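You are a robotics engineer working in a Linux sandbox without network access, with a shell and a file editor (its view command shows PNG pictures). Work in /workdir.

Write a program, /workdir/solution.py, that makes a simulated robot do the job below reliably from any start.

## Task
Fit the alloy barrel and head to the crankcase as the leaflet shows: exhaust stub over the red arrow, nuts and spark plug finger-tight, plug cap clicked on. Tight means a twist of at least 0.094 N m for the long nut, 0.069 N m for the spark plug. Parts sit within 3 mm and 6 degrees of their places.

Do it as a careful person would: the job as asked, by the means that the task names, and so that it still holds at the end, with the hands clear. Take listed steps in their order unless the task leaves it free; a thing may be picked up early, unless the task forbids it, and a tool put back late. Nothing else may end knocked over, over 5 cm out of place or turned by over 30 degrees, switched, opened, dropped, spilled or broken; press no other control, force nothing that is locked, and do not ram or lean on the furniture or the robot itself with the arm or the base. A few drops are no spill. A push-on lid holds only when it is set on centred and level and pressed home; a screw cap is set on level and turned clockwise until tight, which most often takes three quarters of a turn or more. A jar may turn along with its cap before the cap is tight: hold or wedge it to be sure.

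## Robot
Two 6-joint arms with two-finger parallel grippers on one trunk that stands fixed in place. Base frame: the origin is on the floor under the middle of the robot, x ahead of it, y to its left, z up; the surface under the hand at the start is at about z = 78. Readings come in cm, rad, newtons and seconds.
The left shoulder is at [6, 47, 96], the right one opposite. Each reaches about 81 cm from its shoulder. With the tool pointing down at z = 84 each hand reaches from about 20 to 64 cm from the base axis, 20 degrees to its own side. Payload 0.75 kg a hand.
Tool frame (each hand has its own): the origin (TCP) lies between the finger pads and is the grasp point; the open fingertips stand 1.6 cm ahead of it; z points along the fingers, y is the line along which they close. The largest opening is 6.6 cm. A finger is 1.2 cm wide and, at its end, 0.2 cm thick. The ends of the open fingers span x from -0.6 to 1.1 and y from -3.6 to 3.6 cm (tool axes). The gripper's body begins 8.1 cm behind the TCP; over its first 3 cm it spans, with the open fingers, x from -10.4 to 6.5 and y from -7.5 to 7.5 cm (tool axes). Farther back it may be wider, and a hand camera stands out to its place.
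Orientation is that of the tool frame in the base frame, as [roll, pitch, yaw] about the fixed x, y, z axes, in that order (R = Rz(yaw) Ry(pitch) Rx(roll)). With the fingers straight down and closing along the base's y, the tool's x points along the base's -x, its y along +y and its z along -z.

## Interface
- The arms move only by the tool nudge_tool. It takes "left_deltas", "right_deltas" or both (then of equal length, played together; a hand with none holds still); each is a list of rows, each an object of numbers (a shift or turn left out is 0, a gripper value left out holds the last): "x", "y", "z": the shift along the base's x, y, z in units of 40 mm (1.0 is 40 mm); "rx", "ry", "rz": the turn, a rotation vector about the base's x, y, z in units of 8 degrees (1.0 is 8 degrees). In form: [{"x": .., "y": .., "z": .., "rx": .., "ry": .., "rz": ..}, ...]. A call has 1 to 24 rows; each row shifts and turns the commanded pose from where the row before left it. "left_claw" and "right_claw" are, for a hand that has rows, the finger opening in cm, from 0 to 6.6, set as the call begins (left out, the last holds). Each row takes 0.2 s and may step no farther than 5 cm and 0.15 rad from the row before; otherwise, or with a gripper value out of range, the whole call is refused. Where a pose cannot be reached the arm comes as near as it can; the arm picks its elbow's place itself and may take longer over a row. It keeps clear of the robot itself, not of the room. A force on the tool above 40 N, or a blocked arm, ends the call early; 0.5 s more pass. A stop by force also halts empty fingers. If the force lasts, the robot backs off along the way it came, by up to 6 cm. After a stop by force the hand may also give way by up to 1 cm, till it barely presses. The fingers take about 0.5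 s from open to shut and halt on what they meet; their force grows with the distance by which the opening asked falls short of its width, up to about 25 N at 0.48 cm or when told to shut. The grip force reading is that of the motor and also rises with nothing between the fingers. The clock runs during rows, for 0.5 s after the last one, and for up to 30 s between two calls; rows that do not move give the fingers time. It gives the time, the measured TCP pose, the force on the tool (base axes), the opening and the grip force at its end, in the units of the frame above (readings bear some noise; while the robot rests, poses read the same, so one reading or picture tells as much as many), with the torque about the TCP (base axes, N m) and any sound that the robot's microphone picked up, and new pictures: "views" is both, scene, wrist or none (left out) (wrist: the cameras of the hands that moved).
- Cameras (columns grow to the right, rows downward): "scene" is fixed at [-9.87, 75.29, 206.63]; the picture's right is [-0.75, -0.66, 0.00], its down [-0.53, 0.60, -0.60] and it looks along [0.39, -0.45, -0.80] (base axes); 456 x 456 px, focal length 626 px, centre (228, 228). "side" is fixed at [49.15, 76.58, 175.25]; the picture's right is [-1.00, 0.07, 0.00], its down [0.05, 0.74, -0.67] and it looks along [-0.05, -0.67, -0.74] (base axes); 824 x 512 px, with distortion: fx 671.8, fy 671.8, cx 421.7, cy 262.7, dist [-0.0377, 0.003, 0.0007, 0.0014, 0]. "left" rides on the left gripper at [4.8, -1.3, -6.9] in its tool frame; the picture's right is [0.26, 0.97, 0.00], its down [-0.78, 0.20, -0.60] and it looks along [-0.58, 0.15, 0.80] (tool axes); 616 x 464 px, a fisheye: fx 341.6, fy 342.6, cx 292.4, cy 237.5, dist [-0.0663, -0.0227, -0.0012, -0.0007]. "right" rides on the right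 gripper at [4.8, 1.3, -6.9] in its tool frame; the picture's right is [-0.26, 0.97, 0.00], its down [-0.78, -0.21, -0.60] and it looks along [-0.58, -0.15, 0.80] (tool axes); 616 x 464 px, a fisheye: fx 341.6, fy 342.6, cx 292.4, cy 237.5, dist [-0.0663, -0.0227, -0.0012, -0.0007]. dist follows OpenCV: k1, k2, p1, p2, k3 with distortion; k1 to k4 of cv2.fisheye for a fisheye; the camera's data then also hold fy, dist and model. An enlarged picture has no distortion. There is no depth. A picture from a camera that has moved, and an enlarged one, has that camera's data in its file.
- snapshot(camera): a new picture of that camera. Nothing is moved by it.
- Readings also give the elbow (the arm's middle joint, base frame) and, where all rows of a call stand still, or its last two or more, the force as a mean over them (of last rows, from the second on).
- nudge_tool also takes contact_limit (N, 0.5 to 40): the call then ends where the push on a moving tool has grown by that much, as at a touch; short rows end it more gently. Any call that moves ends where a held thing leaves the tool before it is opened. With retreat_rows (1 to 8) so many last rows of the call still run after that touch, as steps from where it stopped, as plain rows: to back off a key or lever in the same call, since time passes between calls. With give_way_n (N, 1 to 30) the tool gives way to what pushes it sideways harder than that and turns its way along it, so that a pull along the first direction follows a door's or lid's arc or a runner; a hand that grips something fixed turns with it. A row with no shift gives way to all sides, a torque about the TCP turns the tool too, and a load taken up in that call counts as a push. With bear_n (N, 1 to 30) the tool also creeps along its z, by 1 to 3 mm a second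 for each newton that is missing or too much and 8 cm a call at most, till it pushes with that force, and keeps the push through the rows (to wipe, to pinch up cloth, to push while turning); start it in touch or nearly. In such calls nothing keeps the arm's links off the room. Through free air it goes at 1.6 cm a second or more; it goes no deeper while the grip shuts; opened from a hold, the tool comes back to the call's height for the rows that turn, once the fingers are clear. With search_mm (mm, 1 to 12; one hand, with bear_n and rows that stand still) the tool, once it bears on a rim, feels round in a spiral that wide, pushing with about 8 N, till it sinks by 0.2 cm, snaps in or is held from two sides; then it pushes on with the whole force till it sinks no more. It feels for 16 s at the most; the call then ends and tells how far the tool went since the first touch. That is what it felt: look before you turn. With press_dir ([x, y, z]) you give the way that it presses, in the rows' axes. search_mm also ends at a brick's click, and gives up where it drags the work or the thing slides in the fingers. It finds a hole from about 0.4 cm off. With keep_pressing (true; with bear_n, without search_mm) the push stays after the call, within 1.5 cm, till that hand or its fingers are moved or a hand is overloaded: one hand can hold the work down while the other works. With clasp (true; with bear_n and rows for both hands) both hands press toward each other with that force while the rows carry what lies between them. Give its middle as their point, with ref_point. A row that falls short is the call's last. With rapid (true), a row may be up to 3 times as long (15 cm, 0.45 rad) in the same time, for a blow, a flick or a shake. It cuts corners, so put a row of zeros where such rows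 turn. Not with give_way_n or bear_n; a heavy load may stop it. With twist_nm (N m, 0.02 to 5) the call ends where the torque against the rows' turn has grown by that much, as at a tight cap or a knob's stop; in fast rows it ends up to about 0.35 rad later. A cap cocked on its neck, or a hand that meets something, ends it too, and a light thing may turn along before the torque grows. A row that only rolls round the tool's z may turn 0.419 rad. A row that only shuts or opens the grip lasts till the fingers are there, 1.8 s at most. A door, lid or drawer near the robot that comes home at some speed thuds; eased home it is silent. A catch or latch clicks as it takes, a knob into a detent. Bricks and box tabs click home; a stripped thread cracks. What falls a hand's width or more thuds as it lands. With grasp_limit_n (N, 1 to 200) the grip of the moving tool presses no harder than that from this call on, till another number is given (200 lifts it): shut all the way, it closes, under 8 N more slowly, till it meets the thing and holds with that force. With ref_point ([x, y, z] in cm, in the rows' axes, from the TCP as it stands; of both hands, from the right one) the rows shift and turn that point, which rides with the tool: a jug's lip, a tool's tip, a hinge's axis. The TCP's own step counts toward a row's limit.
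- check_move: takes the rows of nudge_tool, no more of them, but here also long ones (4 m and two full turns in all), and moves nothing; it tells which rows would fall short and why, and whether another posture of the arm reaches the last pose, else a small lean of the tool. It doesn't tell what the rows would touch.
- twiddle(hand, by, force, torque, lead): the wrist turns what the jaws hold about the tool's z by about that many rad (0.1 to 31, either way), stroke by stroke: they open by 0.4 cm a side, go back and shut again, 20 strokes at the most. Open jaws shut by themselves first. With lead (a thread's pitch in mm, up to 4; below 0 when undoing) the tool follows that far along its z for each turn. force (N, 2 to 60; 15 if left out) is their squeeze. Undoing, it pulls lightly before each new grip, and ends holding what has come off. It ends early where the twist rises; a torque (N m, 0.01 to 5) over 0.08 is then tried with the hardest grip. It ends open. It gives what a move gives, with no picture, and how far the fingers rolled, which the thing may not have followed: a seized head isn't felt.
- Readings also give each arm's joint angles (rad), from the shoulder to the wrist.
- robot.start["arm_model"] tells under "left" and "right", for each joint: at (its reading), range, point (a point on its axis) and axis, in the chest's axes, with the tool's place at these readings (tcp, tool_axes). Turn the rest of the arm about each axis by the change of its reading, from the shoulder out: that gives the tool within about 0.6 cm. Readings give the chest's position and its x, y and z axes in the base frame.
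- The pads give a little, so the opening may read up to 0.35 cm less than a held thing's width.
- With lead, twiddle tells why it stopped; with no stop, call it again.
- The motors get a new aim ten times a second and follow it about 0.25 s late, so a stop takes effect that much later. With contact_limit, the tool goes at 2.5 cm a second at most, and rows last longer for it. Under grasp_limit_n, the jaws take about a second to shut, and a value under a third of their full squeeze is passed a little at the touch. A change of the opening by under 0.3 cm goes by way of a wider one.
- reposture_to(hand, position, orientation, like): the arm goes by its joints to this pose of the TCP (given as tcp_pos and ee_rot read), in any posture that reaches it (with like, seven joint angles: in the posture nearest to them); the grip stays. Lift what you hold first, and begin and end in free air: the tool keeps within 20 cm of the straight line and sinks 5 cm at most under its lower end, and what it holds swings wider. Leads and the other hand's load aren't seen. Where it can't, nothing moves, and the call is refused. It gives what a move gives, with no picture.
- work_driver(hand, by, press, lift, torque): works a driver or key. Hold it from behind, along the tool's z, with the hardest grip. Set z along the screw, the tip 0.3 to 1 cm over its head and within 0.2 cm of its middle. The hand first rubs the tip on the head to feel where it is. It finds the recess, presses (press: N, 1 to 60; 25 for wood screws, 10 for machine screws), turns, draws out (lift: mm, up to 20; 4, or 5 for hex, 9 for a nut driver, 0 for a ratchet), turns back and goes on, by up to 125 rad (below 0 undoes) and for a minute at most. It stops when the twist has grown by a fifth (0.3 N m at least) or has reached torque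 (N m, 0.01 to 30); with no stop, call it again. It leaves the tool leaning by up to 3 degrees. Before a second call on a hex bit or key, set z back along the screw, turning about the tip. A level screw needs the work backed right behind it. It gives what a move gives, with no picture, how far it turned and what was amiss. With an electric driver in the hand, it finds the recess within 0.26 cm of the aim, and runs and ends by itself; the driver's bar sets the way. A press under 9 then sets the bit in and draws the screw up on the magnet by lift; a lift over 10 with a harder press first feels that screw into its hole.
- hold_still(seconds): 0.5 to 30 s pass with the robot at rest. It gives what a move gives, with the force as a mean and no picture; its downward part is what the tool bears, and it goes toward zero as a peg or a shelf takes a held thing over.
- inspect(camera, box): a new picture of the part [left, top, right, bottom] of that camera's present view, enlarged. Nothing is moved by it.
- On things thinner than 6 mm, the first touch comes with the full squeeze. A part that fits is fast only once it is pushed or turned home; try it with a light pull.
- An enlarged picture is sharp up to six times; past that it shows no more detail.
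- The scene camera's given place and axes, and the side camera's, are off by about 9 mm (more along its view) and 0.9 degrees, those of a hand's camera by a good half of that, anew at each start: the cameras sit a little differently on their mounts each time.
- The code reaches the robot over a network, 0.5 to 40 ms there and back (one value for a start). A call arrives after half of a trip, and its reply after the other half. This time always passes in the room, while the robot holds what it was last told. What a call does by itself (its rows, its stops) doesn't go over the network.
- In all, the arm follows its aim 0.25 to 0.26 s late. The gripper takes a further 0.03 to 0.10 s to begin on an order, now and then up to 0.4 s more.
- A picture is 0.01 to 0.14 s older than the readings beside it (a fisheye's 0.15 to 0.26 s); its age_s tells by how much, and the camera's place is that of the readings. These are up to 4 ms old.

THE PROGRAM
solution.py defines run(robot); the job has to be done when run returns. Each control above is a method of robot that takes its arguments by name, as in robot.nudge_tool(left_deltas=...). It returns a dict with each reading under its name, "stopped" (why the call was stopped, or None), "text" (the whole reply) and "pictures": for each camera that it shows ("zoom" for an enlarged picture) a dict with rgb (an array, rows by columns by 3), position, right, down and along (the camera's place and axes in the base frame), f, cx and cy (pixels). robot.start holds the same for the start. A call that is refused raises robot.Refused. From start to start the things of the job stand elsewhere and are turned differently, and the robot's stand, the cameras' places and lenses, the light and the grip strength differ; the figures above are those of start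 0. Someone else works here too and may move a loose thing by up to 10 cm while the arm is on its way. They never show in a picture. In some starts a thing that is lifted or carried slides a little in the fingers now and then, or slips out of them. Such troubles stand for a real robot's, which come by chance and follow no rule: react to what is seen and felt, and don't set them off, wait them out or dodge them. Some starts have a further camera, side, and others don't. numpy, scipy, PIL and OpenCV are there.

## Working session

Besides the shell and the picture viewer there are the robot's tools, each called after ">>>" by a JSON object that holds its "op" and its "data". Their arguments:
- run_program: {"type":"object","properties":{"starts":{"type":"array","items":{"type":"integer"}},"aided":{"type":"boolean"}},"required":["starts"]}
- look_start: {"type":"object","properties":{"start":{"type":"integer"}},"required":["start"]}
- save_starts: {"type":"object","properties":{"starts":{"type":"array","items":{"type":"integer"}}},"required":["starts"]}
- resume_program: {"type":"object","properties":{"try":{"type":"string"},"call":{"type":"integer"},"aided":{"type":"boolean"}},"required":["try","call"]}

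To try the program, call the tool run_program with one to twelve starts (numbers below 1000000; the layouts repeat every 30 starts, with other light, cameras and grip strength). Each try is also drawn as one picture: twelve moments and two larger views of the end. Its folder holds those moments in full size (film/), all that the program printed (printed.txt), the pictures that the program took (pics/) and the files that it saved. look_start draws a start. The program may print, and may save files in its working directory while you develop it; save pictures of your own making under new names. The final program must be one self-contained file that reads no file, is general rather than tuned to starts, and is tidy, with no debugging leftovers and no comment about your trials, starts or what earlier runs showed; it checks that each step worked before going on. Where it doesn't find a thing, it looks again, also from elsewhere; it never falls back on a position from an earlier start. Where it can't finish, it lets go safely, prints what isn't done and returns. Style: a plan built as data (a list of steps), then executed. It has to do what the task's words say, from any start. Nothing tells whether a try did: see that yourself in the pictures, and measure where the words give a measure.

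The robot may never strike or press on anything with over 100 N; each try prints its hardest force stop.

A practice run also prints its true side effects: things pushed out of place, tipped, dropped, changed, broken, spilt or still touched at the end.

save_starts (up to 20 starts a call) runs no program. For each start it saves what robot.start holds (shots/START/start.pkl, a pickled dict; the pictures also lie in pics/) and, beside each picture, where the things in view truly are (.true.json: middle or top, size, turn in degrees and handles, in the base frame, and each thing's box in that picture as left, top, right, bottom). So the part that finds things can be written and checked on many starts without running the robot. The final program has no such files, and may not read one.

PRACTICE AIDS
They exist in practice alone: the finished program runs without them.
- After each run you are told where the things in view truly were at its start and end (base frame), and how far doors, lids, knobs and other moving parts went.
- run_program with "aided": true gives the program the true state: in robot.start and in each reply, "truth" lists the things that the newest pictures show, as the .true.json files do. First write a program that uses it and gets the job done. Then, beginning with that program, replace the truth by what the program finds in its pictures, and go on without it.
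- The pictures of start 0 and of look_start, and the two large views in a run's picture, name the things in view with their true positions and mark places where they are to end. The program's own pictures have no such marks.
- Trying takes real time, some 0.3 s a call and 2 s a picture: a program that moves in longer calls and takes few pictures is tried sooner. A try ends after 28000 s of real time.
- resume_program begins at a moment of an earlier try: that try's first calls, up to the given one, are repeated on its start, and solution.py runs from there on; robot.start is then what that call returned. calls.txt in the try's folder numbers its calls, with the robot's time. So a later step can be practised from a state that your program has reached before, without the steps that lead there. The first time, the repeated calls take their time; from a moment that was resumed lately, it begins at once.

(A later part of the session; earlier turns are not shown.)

```bash
cd /workdir && cat src/f_calibrate.py src/g_scene.py src/h_recognise.py
```

```text
# ---------------------------------------------------------------- the errors of the arms' readings

def spread_of(fit):
    """The information of a fit, cut down to what pictures and readings are good for."""
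    spread = 9 * np.linalg.inv(fit.information + np.eye(6)) + np.diag([0.03] * 3 + [0.002] * 3) ** 2
    return np.linalg.inv(spread)


def carried_by(pose):
    """How a pose changes, in its own frame, when the frame that it is given in shifts and turns."""
    rates = np.kron(np.eye(2), pose[:3, :3].T)
    rates[:3, 3:] = pose[:3, :3].T @ np.cross(np.eye(3), pose[:3, 3]).T
    return rates


class Calibration:
    """Finds the arms' errors from how their cameras see the fingers and things that stand still."""

    def __init__(self, arms):
        self.arms = arms
        self.places = []        # the poses of the things sighted
        self.marks = {}         # thing -> the number of its place, as long as it stays there
        self.levels = {}        # number of a place -> the height at which it probably lies level
        self.sightings = []

    def has_seen(self, arm, thing):
        return any(seer is arm and mark == self.marks.get(thing, -1) for seer, _, mark, *_ in self.sightings)

    def note(self, arm, view, fit, thing=None):
        """Notes a sighting of a thing or, without one, of the arm's own fingers."""
        if thing is not None and thing not in self.marks:
            self.marks[thing] = len(self.places)
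            self.levels[len(self.places)] = BOARD_TOP + RISER_HEIGHT * (thing.kind.height < 1)
            self.places.append(fit.pose)
        self.sightings.append((arm, arm.q, self.marks.get(thing), inv(view.pose) @ fit.pose, spread_of(fit)))

    def terms(self, size):
        """For each thing known: how it changes with the unknowns, how far off it is, its weight."""
        columns = 15 * len(self.arms) + 6 * np.arange(len(self.places))
        for arm, q, mark, seen, weight in self.sightings:
            rates, first, pose = np.zeros((6, size)), 15 * self.arms.index(arm), arm.eye() @ seen
            rates[:, first + 9:first + 15] = carried_by(pose)
            if mark is not None:
                place = arm.tool(q) @ pose
                rates[:, first:first + 9] = (np.kron(np.eye(2), place[:3, :3].T)
                                             @ np.c_[arm.rates(pose[:3, 3], q), np.eye(6, 3)])
                rates[:, columns[mark]:columns[mark] + 6] = -np.eye(6)
                pose = inv(self.places[mark]) @ place
            yield rates, six_of(pose), weight
        for mark, level in self.levels.items():
            rates, pose = np.zeros((3, size)), self.places[mark]
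            rates[:, columns[mark] + 2:columns[mark] + 5] = np.eye(3)
            yield (rates, np.array([pose[2, 3] - level, pose[2, 1], -pose[2, 0]]),
                   np.diag([0.03 ** -2, 0.002 ** -2, 0.002 ** -2]))

    def solve(self):
        known = 15 * len(self.arms)
        size = known + 6 * len(self.places)
        usual = np.r_[np.array([1, 1, 1, 3, 3, 3]) * DEG, [0.6] * 6, [0.6 * DEG] * 3]
        stiffness = np.r_[np.tile(usual ** -2, len(self.arms)), np.full(size - known, 1e-4)]
        for tolerance in (1e5, 1e4, 1e3, 200, 50, 20, 20, 20):
            information = np.diag(stiffness)
            pull = stiffness * np.concatenate([arm.errors for arm in self.arms] + [np.zeros(size - known)])
            for rates, miss, weight in self.terms(size):
                weighted = rates.T @ weight / (1 + miss @ weight @ miss / tolerance)
                information += weighted @ rates
                pull += weighted @ miss
            step = -np.linalg.solve(information, pull)
            for arm, change in zip(self.arms, step[:known].reshape(-1, 15)):
                arm.errors = arm.errors + change
            self.places = [pose @ pose_of(change)
                           for pose, change in zip(self.places, step[known:].reshape(-1, 6))]
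        for thing, mark in self.marks.items():
            thing.pose = self.places[mark]
# ---------------------------------------------------------------- the scene, and ways through it

TRANSIT = 2.0           # room kept on the way from one place to another
SAFE_HEIGHT = 102.0     # what the hand keeps above while the scene is unknown


class Thing:
    def __init__(self, kind, pose=None):
        self.kind = kind
        self.pose = pose        # None while it is not known
        self.last = None        # where it was before it went missing
        self.seat = None        # the seat that it is meant for

    def middle(self):
        return apply(self.pose, self.kind.middle)

    def lose(self):
        if self.pose is not None:
            self.last, self.pose = self.middle(), None


class Scene:
    """Where things are, and how an arm gets about between them."""

    def __init__(self, arms):
        self.arms = arms
        self.board, self.engine = Thing(WORKPLACE), Thing(CRANKCASE)
        self.parts = [Thing(kind) for kind in PARTS]
        self.surveyed = False
        self.chance = np.random.default_rng(0)

    def standing(self, *but):
        """The known things that are in no hand, but for these."""
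        skip = list(but) + [arm.held for arm in self.arms]
        return [thing for thing in [self.board, self.engine] + self.parts
                if thing.pose is not None and thing not in skip]

    def on_board(self, points):
        """Points in the board's frame."""
        return apply(inv(self.board.pose), points)

    def inside_board(self, point):
        """How far a point lies inside the board's rim; negative beside it."""
        return (BOARD_HALF - np.abs(self.on_board(point)[:2])).min()

    def level_at(self, point):
        return BOARD_TOP if self.inside_board(point) > 0 else TABLE

    def at_rest(self, kind, pose):
        """The exact pose of a thing that rests flat at about this pose; None if it leans."""
        middle, up = apply(pose, kind.middle), pose[:3, 2]
        for rest, level in itertools.product(kind.rests, (TABLE, BOARD_TOP, BOARD_TOP + RISER_HEIGHT)):
            height = level + apply(rest, kind.middle)[2]
            if abs(middle[2] - height) < 0.3 and abs(tilt_of(pose) - tilt_of(rest)) * kind.radius < 0.15:
                yaw = math.atan2(up[0], -up[1]) if tilt_of(rest) > 1 else yaw_of(pose)
                return flat(*middle[:2], level, yaw) @ rest
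        return None

    def clearance(self, arm, q, opening=None, load=None, things=None):
        """The least gap between the things and an arm with its load (points in the tool's frame)."""
        links = [arm.stand() @ pose for pose in link_poses(q + arm.errors[:6])]
        balls = hand_balls(round(arm.opening if opening is None else opening, 1), arm.outward)
        if load is not None:
            balls = np.r_[balls, at_height(load, 0)]
        forearm = np.linspace(links[2][:3, 3], links[3][:3, 3], 10)
        points = np.r_[apply(links[-1], balls[:, :3]), forearm]
        radii = np.r_[balls[:, 3], np.full(len(forearm), 4.0)]
        least = 2 * TRANSIT if self.surveyed else (points[:, 2] - radii).min() - SAFE_HEIGHT
        for thing in self.standing() if things is None else things:
            local = apply(inv(thing.pose), points)
            near = norm(local - thing.kind.middle, axis=1) - radii < thing.kind.size + least + 0.3
            if near.any():
                least = min(least, (thing.kind.bulk.gap(local[near]) - radii[near]).min())
        return least

    def reach(self, arm, pose, rise, opening, things, load=None):
        """The joint angles for a pose that the tool can come straight down to from rise higher."""
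        q, above = arm.solve(pose), arm.solve(shift(0, 0, rise) @ pose)
        if q is None or above is None or np.abs(q - above).max() > 1:
            return None
        if self.clearance(arm, q, opening, None, things) < 0.0:
            return None
        path = arm.line(pose, shift(0, 0, rise) @ pose)
        free = path and all(self.clearance(arm, step, opening, load, things) > 0.15 for step in path)
        return q if free else None

    def home(self, arm):
        return arm.solve(arm.leaning([30, 34 * arm.outward, 113], 5 * DEG))

    def waypoints(self, arm, goal):
        """Postures by way of which an arm might get to a goal: raised, drawn in, and at random."""
        nodes = [arm.q, goal]
        for q in np.linspace(arm.q, goal, 4):
            nodes += [q + [0, -up, 0, 0, up, 0] for up in (0.07, 0.15, 0.27, 0.42, 0.6)]
            nodes += [q + [0, -up - 0.2, 0.35, 0, up - 0.15, 0] for up in (0.0, 0.2)]
            nodes.append(np.r_[q[0], self.home(arm)[1:5], q[5]])
            nodes += list(q + self.chance.normal([0, -0.25, 0, 0, 0.1, 0], 0.2, (4, 6)))
        return np.r_[nodes[:2], np.clip(nodes[2:], LOWEST, HIGHEST)]

    def route(self, arm, goal):
        """A short way to a posture that keeps clear of everything, and a load over the table."""
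        load = apply(arm.grip, arm.held.kind.skin) if arm.held else None
        nodes = self.waypoints(arm, goal)
        places = np.array([arm.tool(q)[:3, 3] for q in nodes])
        levers = np.array([50, 50, 40, 20, 20, 10])
        ends = [(q, self.clearance(arm, q, load=load) - 0.15) for q in nodes[:2]]

        @functools.lru_cache(None)
        def free(i, j):
            steps = np.linspace(nodes[i], nodes[j], int(norm((nodes[i] - nodes[j]) * levers) / 1.5) + 2)
            return all(self.clearance(arm, q, load=load)
                       >= min([TRANSIT] + [room + 0.1 * norm((q - end) * levers) for end, room in ends])
                       for q in self.chance.permutation(steps))

        costs = norm(places - places[:, None], axis=2) + 4 * norm(nodes - nodes[:, None], axis=2) + 2
        if arm.held:
            costs[:, self.on_board(places)[:, 0] < -BOARD_HALF[0]] += 100
        while True:
            lengths, before = dijkstra(costs, indices=0, return_predecessors=True)
            if not np.isfinite(lengths[1]):
                raise Setback(f"the {arm.side} arm finds no free way")
            way = [1]
            while way[0] != 0:
                way.insert(0, before[way[0]])
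            blocked = next((edge for edge in zip(way, way[1:]) if not free(*edge)), None)
            if blocked is None:
                return nodes[way[1:]]
            costs[blocked] = costs[blocked[::-1]] = np.inf

    def park(self, arm):
        if np.abs(arm.q - self.home(arm)).max() > 0.2:
            arm.follow(self.route(arm, self.home(arm)))

    def go(self, arm, goal):
        """Takes an arm to a posture, once the other one is out of the way."""
        if goal is None:
            raise Setback(f"the {arm.side} arm cannot reach far enough")
        for other in self.arms:
            if other is not arm:
                self.park(other)
        arm.follow(self.route(arm, goal), 12.0 if arm.held else 16.0)
# ---------------------------------------------------------------- recognising things in a picture

GOOD_FIT = 0.75         # the share of a shape's edges that a picture has to bear out
PLAIN_WOOD = np.array([0.1, 0.22, 4.9])
COLOURS = {             # ranges of red over green, green over blue and brightness, against the wood's
    "wood": ((-0.06, 0.06), (-0.09, 0.09), (-0.7, 0.5)),
    "brass": ((-0.08, 0.16), (0.12, 1.2), (-1.3, 1)),
    "copper": ((0.1, 0.45), (-0.04, 0.35), (-1, 1)),
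    "red": ((0.42, 2), (-0.4, 0.1), (-2.5, 1)),
    "green": ((-1, -0.3), (-0.1, 0.25), (-1, 1)),
    "blue": ((-0.8, -0.25), (-0.75, -0.36), (-1.5, 1)),
    "metal": ((-0.24, -0.06), (-0.38, -0.13), (-1.2, 1)),
}


def tints(view):
    """For each pixel, the logarithms of red over green, green over blue, and green."""
    red, green, blue = np.log(cv2.GaussianBlur(view.rgb.astype(np.float32), (0, 0), 1.2) + 8).T
    return np.array([red - green, green - blue, green]).T


def wood_tint(view):
    """The tint that a camera gives to the board."""
    seen, tint = tints(view)[::3, ::3].reshape(-1, 3), PLAIN_WOOD
    for width in (0.11, 0.08, 0.05):
        near = (norm((seen - tint) * [1, 1, 0.12], axis=1) < width) & (seen[:, :2].sum(axis=1) > 0.14)
        if near.sum() > 300:
            tint = np.median(seen[near], axis=0)
    return tint


def coloured(view, wood, colour):
    low, high = np.transpose(COLOURS[colour]) + wood
    return cv2.inRange(tints(view), low, high) > 0


def covered(view, solids):
    """The pixels on which these convex solids (lists of corners) lie."""
    mask, back = np.zeros(view.rgb.shape[:2], np.uint8), inv(view.pose)
    for corners in solids:
        pairs = (corners[:, None] + corners).reshape(-1, 3) / 2
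        ahead = pairs[apply(back, pairs)[:, 2] > 1]
        if len(ahead) > 2:
            cv2.fillConvexPoly(mask, cv2.convexHull(view.project(ahead).astype(np.int32)), 1)
    return mask > 0


def level_grid(low, high, step, z):
    x, y = np.meshgrid(np.arange(low[0], high[0], step), np.arange(low[1], high[1], step), indexing="ij")
    return np.dstack([x, y, np.full_like(x, z)])


def from_above(view, mask, grid):
    """A mask of the picture, laid on a level grid of points."""
    return cv2.remap(mask.astype(np.float32), view.project(grid).astype(np.float32), None, cv2.INTER_LINEAR)


def find_board(views, woods):
    """The board's pose: the rectangle of its size that holds most wood, then fitted by its edges."""
    grid = level_grid((10, -80), (90, 80), 0.5, BOARD_TOP)
    wood = np.max([from_above(view, coloured(view, tint, "wood"), grid)
                   for view, tint in zip(views, woods)], axis=0)
    fits = []
    for yaw in np.arange(-8, 9, 2) * DEG:
        corners = apply(flat(40, 75, 0, yaw), at_height(rectangle(*2 * BOARD_HALF), 0))
        stencil = cv2.fillConvexPoly(np.zeros((81, 151), np.float32), corners[:, 1::-1].round().astype(int), 1)
        filled = cv2.filter2D(wood, -1, stencil / stencil.sum(), borderType=cv2.BORDER_CONSTANT)
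        best = grid[filled > filled.max() - 0.003].mean(axis=0)
        fits.append((filled.max(), flat(*best, yaw)))
    filled, pose = max(fits, key=lambda fit: fit[0])
    for reach in (1.6, 0.5):
        pose = fit_shape(views, WORKPLACE.shape, pose, doubt(pose, 1, 0.01, 2, 0.005), reach).pose
    return pose if filled > 0.4 else None


def blobs(view, mask, kind):
    """Points, at about a resting thing's height, where a mask has a patch as large as that thing."""
    step, width = (0.2, 0.5) if kind.radius < 2 else (0.5, 0.45 * kind.radius)
    height = BOARD_TOP + (1.0 if kind is CRANKCASE else 0.6 * kind.height)
    middle = view.on_level(view.size / 2, height)[0]
    grid = level_grid(middle - 36, middle + 36, step, height)
    share = cv2.GaussianBlur(from_above(view, mask, grid), (0, 0), width / step)
    span = int(1.5 * min(kind.size, 6) / step) | 1
    peaks = (share > 0.2) & (share == cv2.dilate(share, np.ones((span, span))))
    points = []
    for point in grid[peaks][np.argsort(-share[peaks])]:
        if all(norm(point - other) > 0.8 * kind.size for other in points):
            points.append(point)
    return points


def resting_doubt(kind, pose, slop, settled=True):
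    """How well a pose is known when a thing lies flat, or may lean on something."""
    return doubt(pose, 0.5 + slop, (0.5 if settled else 8) + 1.2 * slop, 15 if kind.period or tilt_of(pose) > 0.3 else 0.1,
                 (0.08 if settled else 0.6) + 0.5 * slop, kind.middle)


def merit(fit):
    return fit.share - 3 / (fit.count + 10)


def guesses(kind, leaning):
    """Poses, about its foot point, in which a thing might rest flat or lean on something."""
    small = kind.radius < 2
    rests = kind.rests
    if leaning and small:
        rests = [shift(0, 0, kind.middle[2] * abs(math.cos(tilt)) + 0.6 * math.sin(tilt)) @ turn(EX * tilt)
                 @ shift(-kind.middle) for tilt in np.array([25, 50, 72, 108]) * DEG]
    elif leaning:
        rests = [turn([*axis, 0]) for tilt in (7, 20) for axis in ring(tilt * DEG, 8 if tilt > 10 else 4)]
    for rest in rests:
        period = kind.period if tilt_of(rest) < 0.01 or not small else 2 * np.pi
        for yaw in np.arange(0, period or 0.1, (15 if small or leaning else 10) * DEG):
            yield turn(EZ * yaw) @ rest


def recognise(view, kind, point, levels, slop, screens, leaning=False):
    """The best fit of a kind of thing near the line of sight to a point; slop (cm) is how far off
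    the camera's pose may put it."""
    pixel, tried = view.project(point), []
    for level, guess in itertools.product(levels, guesses(kind, leaning)):
        anchor = apply(guess, EZ * PLATE_TOP if kind is CRANKCASE else kind.middle)
        pose = shift(view.on_level(pixel, level + anchor[2])[0] - anchor) @ guess
        tried.append(slide_onto(view, kind.shape, pose, 0.6 * kind.size, 0.05 + 0.035 * kind.size,
                                True, screens))
    fits = []
    for pose, _ in sorted(tried, key=lambda entry: -entry[1])[:6]:
        prior, fit = resting_doubt(kind, pose, slop, not leaning), Fit(pose)
        for reach in (0.2 + 0.06 * kind.size, 0.1 + 0.02 * kind.size):
            fit = fit_shape([view], kind.shape, fit.pose, prior, reach, screens, pose)
        fits.append(fit)
    return max(fits, key=merit)


def refit(view, kind, poses, prior, reach, screens, level=True):
    """The best fit from some likely poses, each as it is and slid by up to reach cm onto edges."""
    fits = []
    for pose in poses:
        slid, _ = slide_onto(view, kind.shape, pose, reach, 0.04 + 0.01 * kind.size + 0.03 * reach, level, screens)
        for start in [slid] + [pose] * int(apart(pose, slid)[0] > 0.1):
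            fit = Fit(start)
            for width in (0.15 + 0.015 * kind.size * min(reach, 2), 0.1):
                fit = fit_shape([view], kind.shape, fit.pose, prior, width, screens, start)
            fits.append(fit)
        if max(map(merit, fits)) > 0.85:
            break
    return max(fits, key=merit)
```

```bash
cd /workdir && cat src/i_sight.py
```

```text
# ---------------------------------------------------------------- looking

SWEEP = 17.0            # radius of the patch of table that one picture searches
LIKELY = np.array([50.0, 0, BOARD_TOP])     # the middle of where the arms can work


class Sight:
    """Finds things with the hands' cameras, and measures where they are."""

    def __init__(self, scene):
        self.scene = scene
        self.calibration = Calibration(scene.arms)
        self.woods = {}                                 # arm -> the board's tint in its camera
        self.postures = {arm: [arm.q] for arm in scene.arms}    # those calibrated so far

    def screens(self, eye, point, radius, *but):
        """The shapes and poses of what may stand between an eye and a ball round a point."""
        placed = [(thing.kind, thing.pose) for thing in self.scene.standing(self.scene.board, *but)]
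        placed += [(arm.held.kind, arm.tool() @ arm.grip) for arm in self.scene.arms
                   if arm.held and arm.held not in but]
        sight = np.linspace(eye, point, 25)
        screens = [(kind.shape, pose) for kind, pose in placed
                   if norm(sight - apply(pose, kind.middle), axis=1).min() < kind.size + radius]
        if self.scene.board.pose is not None:
            screens.append((WORKPLACE.shape, shift(0, 0, -0.3) @ self.scene.board.pose))
        return screens

    def viewpoints(self, arm, point, near, far, count=12, roll=1.0):
        """Some free postures from which an arm's camera looks down on a point, past the fingers."""
        gaze, found = unit([-0.34, 0.12 * arm.outward, 0.94]), []
        for *angles, distance in self.scene.chance.uniform([-0.4, -roll, -0.5, near],
                                                           [1.2, roll, 0.5, far], (2500, 4)):
            pose = arm.leaning(point, *angles)
            if pose[2, :3] @ gaze < -0.66:
                q = arm.solve(pose @ shift(-arm.eye()[:3, 3] - gaze * distance))
                if q is not None and abs(q[3]) < 1.2 and q[4] > 0.5 and self.scene.clearance(arm, q) > 3:
                    found.append(q)
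                    if len(found) == count:
                        break
        return found

    def in_view(self, arm, q, points, *but):
        """Which of the points a posture would show in one picture."""
        tool, middle = arm.tool(q), points.mean(axis=0)
        eye = (tool @ arm.eye())[:3, 3]
        shown = norm(np.cross(points - middle, unit(middle - eye)), axis=1) < SWEEP
        for shape, pose in self.screens(eye, middle, SWEEP, *but) + [(fingers(arm.opening), tool)]:
            shown &= ~shape.hides(apply(inv(pose), points), apply(inv(pose), eye), grow=0.2)
        return shown

    def face(self, arm, points, near, far, *but):
        """Takes a camera to where it sees most of these points; tells which they are."""
        postures = self.viewpoints(arm, points.mean(axis=0), near, far)
        if not postures:
            return np.zeros(len(points), bool)
        self.scene.go(arm, max(postures, key=lambda q: self.in_view(arm, q, points, *but).mean()
                               - 0.04 * norm(q - arm.q)))
        return self.in_view(arm, arm.q, points, *but)

    def nearest_arm(self, point):
        return min(self.scene.arms, key=lambda arm: norm(point - arm.shoulder) + 4 * arm.outward)

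    # -- finding

    def ground(self):
        """Points all over where things may be."""
        if self.scene.board.pose is None:
            return level_grid((30, -45), (72, 45), 3, BOARD_TOP).reshape(-1, 3)
        points = level_grid((-17, -69), (23, 47), 3, 0.3).reshape(-1, 3)
        return apply(self.scene.board.pose, points[WORKPLACE.shape.gap(points + EZ * 2) > 0.4])

    def search(self, wanted, arm=None, slop=0.0, rounds=3):
        """Looks the table over, from where they were last and from new sides, till all are found."""
        for turn_number in range(rounds):
            unseen = self.ground()
            for _ in range(16):
                missing = [thing for thing in wanted if thing.pose is None]
                if not missing or len(unseen) == 0:
                    break
                focus = LIKELY - 40 * EY if missing[0].last is None else missing[0].last
                patches = norm(unseen - unseen[:, None], axis=2) < SWEEP - 2
                patch = np.flatnonzero(patches[np.argmax(patches @ np.exp(-norm(unseen - focus, axis=1) / 30))])
                looker = arm or self.nearest_arm(unseen[patch].mean(axis=0))
                shown = self.face(looker, unseen[patch], 34, 46)
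                view = looker.look(unseen[patch].mean(axis=0), SWEEP + 2) if shown.any() else None
                if view:
                    self.identify(looker, view, missing, slop, turn_number > 0)
                unseen = np.delete(unseen, patch[shown] if shown.mean() > 0.2 else patch, axis=0)
        for thing in wanted:
            if thing.pose is None:
                raise Setback(f"the {thing.kind.name} is nowhere to be seen")

    def unexplained(self, arm, view, colour):
        """The pixels of a colour that lie on the free part of the table and on no known thing."""
        wood, board = self.woods[arm], self.scene.board.pose
        mask = coloured(view, wood, colour)
        known = view.screens + [(thing.kind.shape, thing.pose)
                                for thing in self.scene.standing(self.scene.board)]
        solids = [apply(pose, solid) for shape, pose in known for solid in shape.solids]
        if board is not None:
            solids += [apply(board, solid) for solid in FIXTURES.solids if solid[:, 2].max() > 2]
            mask &= covered(view, [apply(board, at_height(rectangle(21.5, 60, centre=(2.5, -11)), 0))])
            if colour == "metal":
                mask &= (covered(view, [apply(board, at_height(rectangle(*BOARD_HALF - 0.7), 0))])
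                         | (tints(view)[..., 2] > wood[2] - 0.25))
        return mask & (cv2.dilate(covered(view, solids).astype(np.uint8), np.ones((13, 13))) == 0)

    def identify(self, arm, view, missing, slop, thorough):
        """Looks closer at each patch of a picture that might be one of the missing things."""
        for kind in sorted({thing.kind for thing in missing}, key=lambda kind: -kind.size):
            for point in blobs(view, self.unexplained(arm, view, kind.colour), kind)[:6]:
                thing = next((thing for thing in missing if thing.kind is kind and thing.pose is None), None)
                known = [other.middle() for other in self.scene.standing() if other.kind is kind]
                if thing and all(norm(np.cross(point - middle, unit(point - view.pose[:3, 3]))) > 1.2
                                 for middle in known):
                    thing.pose = self.examine(arm, kind, point, slop, thorough)

    def examine(self, arm, kind, point, slop, thorough):
        """The pose of a thing of this kind near a point, or None if a close look shows none."""
        view = arm.look(point + EZ * 6 * (kind is CRANKCASE), 1.2 * kind.size + 1)
        if view is None:
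            return None
        screens = self.screens(view.pose[:3, 3], point, kind.size)
        inside = np.inf if self.scene.board.pose is None else self.scene.inside_board(point)
        levels = [BOARD_TOP] * int(inside > -kind.size) + [TABLE] * int(inside < 2.5 - kind.foot)
        fit = recognise(view, kind, point, levels, slop, screens)
        if merit(fit) < 0.85 and (abs(inside) < kind.size + 1 or thorough):
            fit = max(fit, recognise(view, kind, point, levels, slop, screens, leaning=True),
                      key=lambda other: merit(other) + 0.06 * (other is fit))
        rival = {BARREL: HEAD, HEAD: BARREL}.get(kind)
        if rival and merit(recognise(view, rival, point, levels, slop, screens)) > merit(fit):
            return None
        return fit.pose if self.convinces(arm, view, kind, fit) else None

    def convinces(self, arm, view, kind, fit):
        """Whether most of a fitted thing is in view, lies on edges and has its colour."""
        whole = len(kind.shape.outline(apply(inv(fit.pose), view.pose[:3, 3]))[0])
        patch = covered(view, [apply(fit.pose, solid) for solid in kind.shape.solids])
        return (merit(fit) > GOOD_FIT - 0.05 and fit.count > 0.5 * whole
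                and coloured(view, self.woods[arm], kind.colour)[patch].mean() > 0.15)

    def find_arrow(self, arm):
        """Turns the crankcase's pose, which looks alike after half a turn, so that -y is the arrow's side."""
        engine = self.scene.engine
        for side in (-1, 1) * 3:
            patch = apply(engine.pose, at_height(ring(0.3, 8, (0, 5.35 * side)), PLATE_TOP + 0.25))
            view = arm.look(patch, 3) if self.face(arm, patch, 28, 42).all() else None
            for colour, arrow_side in (("red", side), ("blue", -side)) if view else ():
                if from_above(view, coloured(view, self.woods[arm], colour), patch[None]).mean() > 0.7:
                    engine.pose = engine.pose @ turn(EZ * np.pi * (arrow_side > 0))
                    return
        raise Setback("the red arrow is not to be seen")

    # -- measuring

    def refit(self, arm, thing, poses, prior, reach, level=True):
        """Takes a picture of where a thing should be; gives it, and the fit if that is good."""
        kind = thing.kind
        view = arm.look(apply(poses[0], kind.skin), reach + 0.3)
        if view is None:
            return None, None
        screens = self.screens(view.pose[:3, 3], apply(poses[0], kind.middle), kind.size, thing)
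        fit = refit(view, kind, poses, prior, reach, screens, level)
        return view, fit if merit(fit) > GOOD_FIT - 0.15 else None

    def relocate(self, arm, thing, poses, settled, reach):
        """Finds a standing thing anew near one of some poses; tells whether it could."""
        _, fit = self.refit(arm, thing, poses, resting_doubt(thing.kind, poses[0], 0, settled), reach)
        if fit:
            rest = self.scene.at_rest(thing.kind, fit.pose)
            thing.pose = fit.pose if rest is None else rest
        return fit is not None

    def measure(self, arm, thing, reach=1.0):
        """Tells whether a thing is still about in its place, and notes where exactly."""
        twists = [0, 10, -10, 25, -25] if thing.kind.period or tilt_of(thing.pose) > 0.3 else [0]
        return self.relocate(arm, thing, [spun(thing.pose, twist * DEG, thing.middle()) for twist in twists],
                             self.scene.at_rest(thing.kind, thing.pose) is not None, reach)

    def measure_grip(self, arm):
        """Finds how a thing sits in the fingers; tells whether it could."""
        pinch = shift(0.2, 0, TIP - 0.2)
        poses = [arm.tool() @ pinch @ turn(EY * pitch * DEG) @ inv(pinch) @ arm.grip
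                 for pitch in (0, 10, -10, 22, -22, 38, -38)]
        prior = doubt(LYING @ arm.grip, 0.4, 5, 8, 0.15, apply(inv(arm.grip), pinch[:3, 3]))
        _, fit = self.refit(arm, arm.held, poses, prior, 0.8, level=False)
        if fit:
            arm.grip = inv(arm.tool()) @ fit.pose
        return fit is not None

    # -- calibrating

    def sight_fingers(self, arm):
        """Learns how the camera sits on the hand from how it sees the fingers."""
        for opening in (2.0, 6.0):
            arm.jaws(opening)
            view, shape, fits = arm.look(apply(arm.tool(), [0.4, 0, 1]), 4.5), fingers(arm.opening), []
            view.pose, view.screens = arm.eye(), []
            for depth in (-1, -0.5, 0, 0.5, 1):
                pose, _ = slide_onto(view, shape, shift(depth * view.pose[:3, 2]), 1.6, 0.06)
                fit = fit_shape([view], shape, pose, doubt(pose, 0.5, 0.6), 0.2)
                fits.append(fit_shape([view], shape, fit.pose, doubt(pose, 0.5, 0.6), 0.06))
            if max(map(merit, fits)) < 0.68:
                return False
            self.calibration.note(arm, view, max(fits, key=merit))
            self.calibration.solve()
        return True

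    def sight_mark(self, arm, thing):
        """Sees a thing from a posture as unlike the earlier ones as can be, and learns from that."""
        done, calibration = self.postures[arm], self.calibration
        postures = self.viewpoints(arm, apply(thing.pose, 0.6 * thing.kind.middle), 26, 45, 40, roll=2.9)
        if not postures:
            return
        self.scene.go(arm, max(postures, key=lambda q: norm((q - done) * [3, 3, 3, 1.5, 1.5, 1], axis=1).min()))
        reach = 5.0 if len(done) < 5 or not calibration.has_seen(arm, thing) else 1.5
        poses = [thing.pose @ pose_of(self.scene.chance.normal(0, [0.4] * 3 + [2 * DEG] * 3) * min(k, 1))
                 for k in range(6)]
        view, fit = self.refit(arm, thing, poses, doubt(thing.pose, 2, 5), reach, level=False)
        if fit and merit(fit) > GOOD_FIT - 0.03 and fit.count > 80:
            done.append(arm.q)
            calibration.note(arm, view, fit, thing)
            calibration.solve()

    def overview(self, arm):
        """A wide picture of an arm's half of the table."""
        middle = LIKELY + [-3, 13 * arm.outward - 4, 0]
        self.face(arm, middle + at_height(ring(12, 12), 0), 44, 52)
        view = arm.look(middle, 32)
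        if view is None:
            raise Setback("the table is out of view")
        self.woods[arm] = wood_tint(view)
        return view

    def calibrate(self):
        """Learns the errors of both arms' readings, and finds the board."""
        scene = self.scene
        gaskets = [thing for thing in scene.parts if thing.kind in (BASE_GASKET, HEAD_GASKET)]
        right, left = scene.arms
        for arm, marks, shared in ((left, gaskets, []), (right, [scene.engine], gaskets[:1])):
            arm.jaws(FULL_OPENING)
            self.identify(arm, self.overview(arm), [mark for mark in marks if mark.pose is None], 3.0, False)
            self.search(marks, arm, slop=3.0)
            fingers_seen = self.sight_fingers(arm)
            for number in range(24):
                count = len(self.postures[arm])
                if count > 10 and fingers_seen:
                    break
                choice = marks + shared * (count > 5)
                self.sight_mark(arm, choice[number % len(choice)])
                fingers_seen = fingers_seen or self.sight_fingers(arm)
            else:
                raise Setback(f"the {arm.side} arm's errors could not be learnt")
        views = [self.overview(arm) for arm in scene.arms]
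        scene.board.pose = find_board(views, [self.woods[arm] for arm in scene.arms])
        if scene.board.pose is None:
            raise Setback("the parts board is not to be seen")
```

```bash
cd /workdir && cat src/j_hands.py src/k_job.py
```

```text
# ---------------------------------------------------------------- handling

CLEAR = 2.5             # how far the fingers, or a load, rise above what they leave
SWING = 0.025           # rad that the crankcase turns per cm drawn, for each cm of lever
NEAR = 47.0             # from the right shoulder: as far as the hand can work upright on the engine


def strain(q):
    """How awkward a posture is: stretched out, near the wrist's straight line, or much twisted."""
    return (2 * max(0, 0.85 - q[2]) + 2 * max(0, 0.6 - q[4]) + 0.3 * abs(q[3]) + 0.05 * abs(q[5])
            + 2 * max(0, abs(q[5]) - 2.5))


def rise_over(kind, pose, tool):
    """How far the tool must rise from a grasp to be clear of the thing."""
    top = apply(pose, kind.skin)[:, 2].max()
    return top - apply(tool, EZ * TIP)[2] + CLEAR


def foot_gaps(poses, points):
    """The distances of points from the crankcase's foot, for each of its poses."""
    local = np.array([apply(inv(pose), points)[:, :2] for pose in poses])
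    return norm(np.maximum(np.abs(local) - FOOT_HALF, 0), axis=2)


def towed(pose, stud, goals):
    """The poses, a centimetre apart, through which the crankcase goes when drawn toward these goals."""
    poses = [pose]
    for goal in goals:
        while norm(goal[:2] - pose[:2, 3]) > 0.8 and len(poses) < 60:
            step, pivot = unit((goal - pose[:3, 3]) * [1, 1, 0]), apply(pose, stud)
            pose = shift(step) @ spun(pose, SWING * np.cross(pivot - pose[:3, 3], step)[2], pivot)
            poses.append(pose)
    return poses


class Hands:
    """Picks things up, puts them down, and draws the crankcase along."""

    def __init__(self, scene, sight):
        self.scene, self.sight = scene, sight
        self.right = scene.arms[0]
        self.lane = []          # the poses through which the crankcase is still to go

    # -- planning

    def grasps(self, arm, thing, pose, final=False, also=()):
        """The pinches by which an arm can take a thing at a pose, the best first."""
        scene, ranked = self.scene, []
        things = (scene.standing() if thing is scene.engine else scene.standing(thing)) + list(also)
        loose = [other for other in things if other not in (scene.board, thing)]
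        for pinch in thing.kind.holds:
            tool = pose @ pinch.pose
            fit = pinch.final >= final and tool[2, 2] < -0.5 and abs(tool[2, 1]) < 0.52
            q = arm.solve(tool) if fit else None
            if q is not None:
                tight = max(0, 1.2 - scene.clearance(arm, q, pinch.opening, None, loose))
                ranked.append((pinch.cost + strain(q) + 2 * (tool[2, 2] + abs(tool[2, 1]) + tight), pinch, tool))
        for _, pinch, tool in sorted(ranked, key=lambda entry: entry[0]):
            if scene.reach(arm, tool, rise_over(thing.kind, pose, tool), pinch.opening, things) is not None:
                yield pinch

    def spots(self, thing):
        """Free places where the right hand could get at a thing later, the best first."""
        scene, kind = self.scene, thing.kind
        local = level_grid((-12, -63), (12.1, 24), 1.5, 0.0).reshape(-1, 3)
        inside = (BOARD_HALF - np.abs(local[:, :2])).min(axis=1)
        local[inside < 0, 2] = TABLE - BOARD_TOP
        points = apply(scene.board.pose, local)
        reach = norm((points - self.right.shoulder)[:, :2], axis=1)
        room = foot_gaps([scene.engine.pose] + self.lane, points).min(axis=0)
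        for other in scene.standing(thing, scene.board, scene.engine):
            outline = apply(other.pose, other.kind.skin)[:, :2]
            room = np.minimum(room, norm(points[:, None, :2] - outline, axis=2).min(axis=1))
        room -= min(kind.radius, 6)
        free = (((inside > kind.foot + 0.5) | (inside < -kind.radius - 1.5)) & (room > 1.5)
                & (FIXTURES.gap(local) > kind.foot + 1) & (reach > 30) & (reach < 63))
        costs = (0.03 * norm(points - thing.middle(), axis=1) + 0.3 * np.maximum(0, 5 - room)
                 + 0.1 * np.maximum(0, -6 - local[:, 0]) + 0.1 * np.maximum(0, reach - 52))
        if kind in (BARREL, HEAD):
            costs += 0.15 * (local[:, 1] - local[:, 0])
        return points[free][np.argsort(costs[free])]

    def setting(self, arm, thing, grips, opening):
        """A grip among these, and a pose at which the thing can be put down with it: upright if
        that can be done, else lying with its top toward the right shoulder."""
        scene, kind = self.scene, thing.kind
        spots, things = self.spots(thing), scene.standing(thing)
        later = [Thing(CRANKCASE, pose) for pose in self.lane[-1:]]
        spots = spots[norm(spots - arm.shoulder, axis=1) < 76][:80]
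        for rest, batch, grip in itertools.product(kind.rests, np.split(spots, [6, 25]), grips):
            upright = tilt_of(rest) < 1
            if (rest @ inv(grip))[2, 2] > -0.5:
                continue
            for spot in batch:
                yaws = np.arange(0, 360, 20) * DEG if upright else (
                    self.right.bearing(spot) + np.arange(-130, -40, 20) * DEG)
                poses = [flat(*spot, yaw) @ rest for yaw in yaws]
                ranked = [(strain(q), k) for k, q in enumerate(arm.solve(pose @ inv(grip)) for pose in poses)
                          if q is not None]
                for pose in [poses[k] for _, k in sorted(ranked)[:4]]:
                    tool = shift(0, 0, 0.5) @ pose @ inv(grip)
                    if (scene.reach(arm, tool, rise_over(kind, pose, tool), opening, things) is not None
                            and next(self.grasps(self.right, thing, pose, upright, later), None)):
                        return grip, pose
        return None, None

    # -- doing

    def pick(self, arm, thing, pinch):
        """Closes the fingers on a thing, after a look from just above it."""
        planned = thing.pose
        rise = rise_over(thing.kind, planned, planned @ pinch.pose)
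        arm.jaws(pinch.opening)
        self.scene.go(arm, arm.solve(shift(0, 0, rise) @ planned @ pinch.pose))
        if not self.sight.measure(arm, thing):
            thing.lose()
            raise Setback(f"the {thing.kind.name} is not where it was")
        grasp = thing.pose @ pinch.pose
        arm.poise(shift(0, 0, rise - CLEAR + 0.5) @ grasp, 0.12, EZ * TIP)
        if arm.sink(grasp[2, 3]) > 0.5:
            arm.lift(rise)
            raise Setback(f"the fingers do not get down round the {thing.kind.name}")
        if pinch.final:
            arm.settle(grasp, 0.08, EZ * TIP, tries=6)
        grip = inv(arm.tool()) @ thing.pose
        arm.jaws(0)
        if not -0.45 < arm.opening - pinch.width < 0.55:
            arm.jaws(pinch.opening)
            arm.lift(rise)
            raise Setback(f"the fingers missed the {thing.kind.name}")
        centring = (inv(arm.tool()) @ grasp @ shift(EZ * TIP))[1, 3]
        arm.held, arm.grip, arm.pinch = thing, shift(0, -centring, 0) @ grip, pinch
        self.sight.calibration.marks.clear()

    def take(self, arm, thing, pinch):
        self.pick(arm, thing, pinch)
        goal = shift(0, 0, CLEAR + 1.5) @ arm.tool()
        arm.straight(goal, 5.0)
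        self.check_grip(arm)

    def check_grip(self, arm):
        """Makes sure that the load is still in the fingers, and sees how it sits there."""
        thing = arm.held
        if arm.opening < 0.4:
            thing.pose, arm.held = arm.tool() @ arm.grip, None
            thing.lose()
            raise Setback(f"the {thing.kind.name} slipped out of the fingers")
        return self.sight.measure_grip(arm)

    def release(self, arm):
        """Opens the fingers and draws them off upward."""
        thing = arm.held
        thing.pose, arm.held = arm.tool() @ arm.grip, None
        above = shift(0, 0, rise_over(thing.kind, thing.pose, arm.tool())) @ arm.tool()
        arm.jaws(arm.pinch.opening)
        arm.straight(above, 5.0)

    def put_down(self, arm):
        """Sets the load down at a free place near the right arm."""
        thing = arm.held
        _, pose = self.setting(arm, thing, [arm.grip], arm.pinch.opening)
        if pose is None:
            raise Setback(f"there is no place to put the {thing.kind.name} down")
        self.scene.go(arm, arm.solve(shift(0, 0, CLEAR + 0.5) @ pose @ inv(arm.grip), 0.05))
        self.check_grip(arm)
        tool = pose @ inv(arm.grip)
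        arm.poise(shift(0, 0, 1) @ tool, 0.3, tries=4)
        arm.sink(tool[2, 3] - 0.15, 5.0)
        self.release(arm)
        thing.pose = pose
        if not self.sight.measure(arm, thing):
            thing.lose()

    def shift_over(self, thing):
        """Takes a thing with either hand, so that it can be put down within the right arm's reach."""
        for arm in sorted(self.scene.arms, key=lambda arm: norm(thing.middle() - arm.shoulder) + 5 * arm.outward):
            choice = list(itertools.islice(self.grasps(arm, thing, thing.pose), 30))
            grips = [inv(pinch.pose) for pinch in choice]
            grip, _ = self.setting(arm, thing, grips, choice[0].opening) if choice else (None, None)
            if grip is not None:
                self.take(arm, thing, next(pinch for pinch, other in zip(choice, grips) if other is grip))
                return self.put_down(arm)
        raise Setback(f"neither hand can get at the {thing.kind.name}")

    def fetch(self, thing, usable):
        """Gets a thing into the right hand with a usable grip, moving it about first if need be."""
        for _ in range(6):
            for arm in self.scene.arms:
                if arm is self.right and arm.held is thing and usable(arm.grip, arm.pinch):
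                    return
                if arm.held:
                    self.put_down(arm)
            self.sight.search([thing])
            pinch = next((pinch for pinch in self.grasps(self.right, thing, thing.pose, final=True)
                          if usable(inv(pinch.pose), pinch)), None)
            if pinch:
                self.take(self.right, thing, pinch)
            else:
                self.shift_over(thing)
        raise Setback(f"the {thing.kind.name} will not sit well in the fingers")

    # -- the crankcase, which is too heavy to lift

    def leading_stud(self, goal):
        """The stud, in the crankcase's frame, that best faces both a goal and the right arm."""
        back = inv(self.scene.engine.pose)
        heading = unit(apply(back, [goal, self.right.shoulder])[:, :2]).sum(axis=0)
        return np.r_[STUDS[np.argmax(STUDS @ heading)], DECK]

    def lanes(self):
        """Ways that bring the crankcase near the right arm, past the board's pegs, with their costs."""
        scene, start = self.scene, self.scene.engine.pose
        fixtures = apply(scene.board.pose, np.concatenate(FIXTURES.solids[:len(PEGS + RISERS)]))
        here = scene.on_board(start[:3, 3])
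        for local in level_grid((-6, -24), (6.1, 0), 1.5, 0.0).reshape(-1, 3):
            goal = apply(scene.board.pose, local)
            if not 36 < norm((goal - self.right.shoulder)[:2]) < NEAR - 0.5:
                continue
            for bend in (0, 0.6):
                goals = [apply(scene.board.pose, here + bend * (local - here) * [0.3, 1, 0]), goal]
                poses = towed(start, self.leading_stud(np.mean(goals, axis=0)), goals)
                gaps = foot_gaps(poses, fixtures)
                tight = np.maximum(0, np.minimum(gaps[0], 2.5) - gaps.min(axis=0)).max()
                yield len(poses) + 20 * tight + 4 * max(0, 9.5 - scene.inside_board(goal)), poses

    def plan_lane(self):
        """Chooses the crankcase's way; gives the things that must be moved first."""
        scene, engine = self.scene, self.scene.engine
        start, parts, options = engine.pose, scene.standing(scene.board, engine), []

        def gettable(thing):
            return any(next(self.grasps(arm, thing, thing.pose), None) for arm in scene.arms)

        now = [thing for thing in parts if gettable(thing)]
        for cost, poses in self.lanes():
            gaps = [foot_gaps(poses, apply(thing.pose, thing.kind.skin)).min(axis=1) for thing in parts]
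            swept = [thing for thing, gap in zip(parts, gaps)
                     if gap.min() < min(gap[0] - 0.3, 1.5 + 0.25 * thing.kind.height) or gap[-1] <= 0]
            options.append((cost + sum(6 if thing in now else 30 for thing in swept), poses, swept))
        best = (np.inf, [], [])
        for cost, poses, swept in sorted(options, key=lambda option: option[0])[:60]:
            if cost < best[0]:
                engine.pose = poses[-1]
                hidden = [thing for thing in parts if thing not in swept and not gettable(thing)]
                cost += sum(6 if thing in now else 60 for thing in hidden)
                best = min(best, (cost, poses, swept + hidden), key=lambda option: option[0])
        engine.pose, self.lane = start, best[1]
        if not self.lane:
            raise Setback("the board has no place within the right arm's reach")
        return [thing for thing in best[2] if thing in now]

    def tow(self):
        """Draws the crankcase by a stud, one stroke along its lane."""
        scene, arm, engine = self.scene, self.right, self.scene.engine
        for length in (9, 5, 3):
            poses = self.lane[:length + 1]
            stud = self.leading_stud(poses[-1][:3, 3])
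            track = np.array([apply(pose, stud) - apply(poses[0], stud) for pose in poses[1:]])
            for pinch in self.grasps(arm, engine, engine.pose):
                path = [arm.solve(shift(way) @ engine.pose @ pinch.pose) for way in track]
                if norm(pinch.pose[:2, 3] - stud[:2]) < 2 and all(
                        q is not None and scene.clearance(arm, q, things=scene.standing(engine)) > 0.5 for q in path):
                    return self.stroke(pinch, stud, track, yaw_of(poses[-1] @ inv(poses[0])))
        raise Setback("no stud of the crankcase can be reached")

    def stroke(self, pinch, stud, track, swing):
        """Draws a stud along a track, bearing some of the weight, and more where the foot catches."""
        arm, engine = self.right, self.scene.engine
        self.pick(arm, engine, pinch)
        lead, start = arm.lead(), arm.tool()
        try:
            arm.lift(0.8, 3.0)
            for way in track:
                gone = (arm.tool() - start)[:3, 3]
                up = -0.3 if gone[2] > 0.3 else 0.3 * (norm(arm.force[:2]) > 21 and arm.force[2] > -13)
                arm.straight(shift(*(way - gone)[:2], up) @ arm.tool(), 3.0)
            arm.ease(lead)
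        finally:
            self.release(arm)
            pivot = apply(engine.pose, stud)
            level = flat(*pivot, yaw_of(engine.pose) + swing) @ shift(-stud)
            poses = [spun(level, angle * DEG, pivot) for angle in sorted(range(-42, 43, 7), key=abs)]
            if not self.sight.relocate(arm, engine, poses, False, 1.5):
                engine.lose()

    def draw_near(self):
        """Brings the crankcase to where the right hand can work on it from straight above."""
        scene, engine = self.scene, self.scene.engine
        for _ in range(20):
            self.sight.search([engine] + scene.parts)
            if norm((engine.middle() - self.right.shoulder)[:2]) < NEAR and (
                    not self.lane or apart(engine.pose, self.lane[-1])[0] < 2):
                self.lane = []
                return
            in_the_way = self.plan_lane()
            if in_the_way:
                self.shift_over(max(in_the_way, key=lambda thing: thing.kind.size))
            else:
                self.tow()
        raise Setback("the crankcase does not come within reach")
# ---------------------------------------------------------------- fitting the parts

# A part's place: the kind of thing that it goes on and its pose there; how far above that the two
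# first meet, and at what height in the part; how far above it the fingers let go.
Seat = collections.namedtuple("Seat", "kind base pose entry mouth release")


class Job:
    def __init__(self, robot):
        self.robot = robot
        self.right, self.left = Arm(robot, "right"), Arm(robot, "left")
        self.scene = Scene([self.right, self.left])
        self.sight = Sight(self.scene)
        self.hands = Hands(self.scene, self.sight)

    def calibrate(self):
        for arm in self.scene.arms:
            arm.follow([np.r_[arm.q[0], self.scene.home(arm)[1:5], arm.q[5]]])
        self.sight.calibrate()

    def survey(self):
        self.sight.search(self.scene.parts)
        self.scene.surveyed = True

    def draw_near(self):
        self.hands.draw_near()
        self.right.jaws(FULL_OPENING)
        self.sight.calibration.marks.clear()
        self.sight.find_arrow(self.right)
        for _ in range(5):
            self.sight.sight_mark(self.right, self.scene.engine)

    def base_of(self, seat):
        return next(thing for thing in [self.scene.engine] + self.scene.parts if thing.kind is seat.base)

    def part_for(self, seat):
        """The part meant for a seat; of several alike, the nearest that is still free."""
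        parts = [thing for thing in self.scene.parts if thing.kind is seat.kind]
        if not any(thing.seat is seat for thing in parts):
            min((thing for thing in parts if thing.seat is None), key=lambda thing: np.inf if thing.pose is None
                else norm(thing.middle() - self.right.shoulder)).seat = seat
        return next(thing for thing in parts if thing.seat is seat)

    def way_in(self, seat, grip, pinch):
        """Of the turns at which a part fits its seat, the one that suits a grip best; None if none does."""
        scene, ways = self.scene, []
        place = self.base_of(seat).pose @ seat.pose
        for yaw in np.arange(0, 6.2, seat.kind.period if seat.kind.radius > 2 else np.pi / 6):
            tool = place @ flat(0, 0, seat.release + 0.2, yaw) @ inv(grip)
            q = scene.reach(self.right, tool, seat.entry - seat.release + CLEAR, pinch.width + 0.6,
                            scene.standing(self.part_for(seat)))
            if q is not None and pinch.final:
                ways.append((strain(q), yaw))
        return turn(EZ * min(ways)[1]) if ways else None

    def insert(self, seat):
        """Lines the part in the right hand up with its seat, and lowers it till it is on."""
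        arm, base = self.right, self.base_of(seat)
        way = self.way_in(seat, arm.grip, arm.pinch)

        def aim(lift):
            return base.pose @ seat.pose @ shift(0, 0, lift) @ way @ inv(arm.grip)

        self.scene.go(arm, arm.solve(aim(seat.entry + CLEAR), 0.05))
        for attempt in range(4):
            self.hands.check_grip(arm)
            _, fit = self.sight.refit(arm, base, [base.pose], doubt(base.pose, 0.2, 0.3), 0.5)
            if fit:
                base.pose = fit.pose
            arm.poise(aim(seat.entry + 0.4), 0.04, apply(arm.grip, EZ * seat.mouth), 20)
            if arm.sink(aim(max(seat.entry - 1.0, seat.release))[2, 3]) < 0.5:
                return arm.sink(aim(seat.release)[2, 3], 12.0)
            arm.straight(aim(seat.entry + 1.5))
        raise Setback(f"the {seat.kind.name} does not go on")

    def slide_on(self, seat):
        self.hands.fetch(self.part_for(seat), lambda grip, pinch: self.way_in(seat, grip, pinch) is not None)
        self.insert(seat)
        self.hands.release(self.right)


ON_BARREL = 17.7
ON_HEAD = ON_BARREL + 1.3
PLAN = [
    ("learn the errors of the arms", Job.calibrate),
    ("find the parts", Job.survey),
    ("draw the crankcase within reach", Job.draw_near),
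    ("fit the base gasket", Job.slide_on, Seat(BASE_GASKET, CRANKCASE, shift(0, 0, 10.8), STUD_TOP - 10.8, 0, 5.8)),
    ("fit the barrel", Job.slide_on, Seat(BARREL, CRANKCASE, shift(0, 0, 9.7), STUD_TOP - 10.9, 1.2, 0)),
    ("fit the head gasket", Job.slide_on, Seat(HEAD_GASKET, CRANKCASE, shift(0, 0, ON_BARREL), STUD_TOP - ON_BARREL, 0, 0.8)),
    ("fit the head", Job.slide_on, Seat(HEAD, CRANKCASE, shift(0, 0, ON_BARREL + 0.1), STUD_TOP - ON_BARREL - 0.1, 0, 0)),
    *[("screw on a long nut", Job.slide_on, Seat(NUT, CRANKCASE, shift(*stud, ON_HEAD), STUD_TOP - ON_HEAD, 0, 1.0))
      for stud in STUDS[[0, 2, 1, 3]]],
    ("screw in the spark plug", Job.slide_on, Seat(PLUG, HEAD, shift(0, 0, 0.6), 1.2, 0, 0.8)),
    ("click the plug cap on", Job.slide_on, Seat(CAP, PLUG, shift(0, 0, 3.2), 3.15, 0, 0)),
]
```

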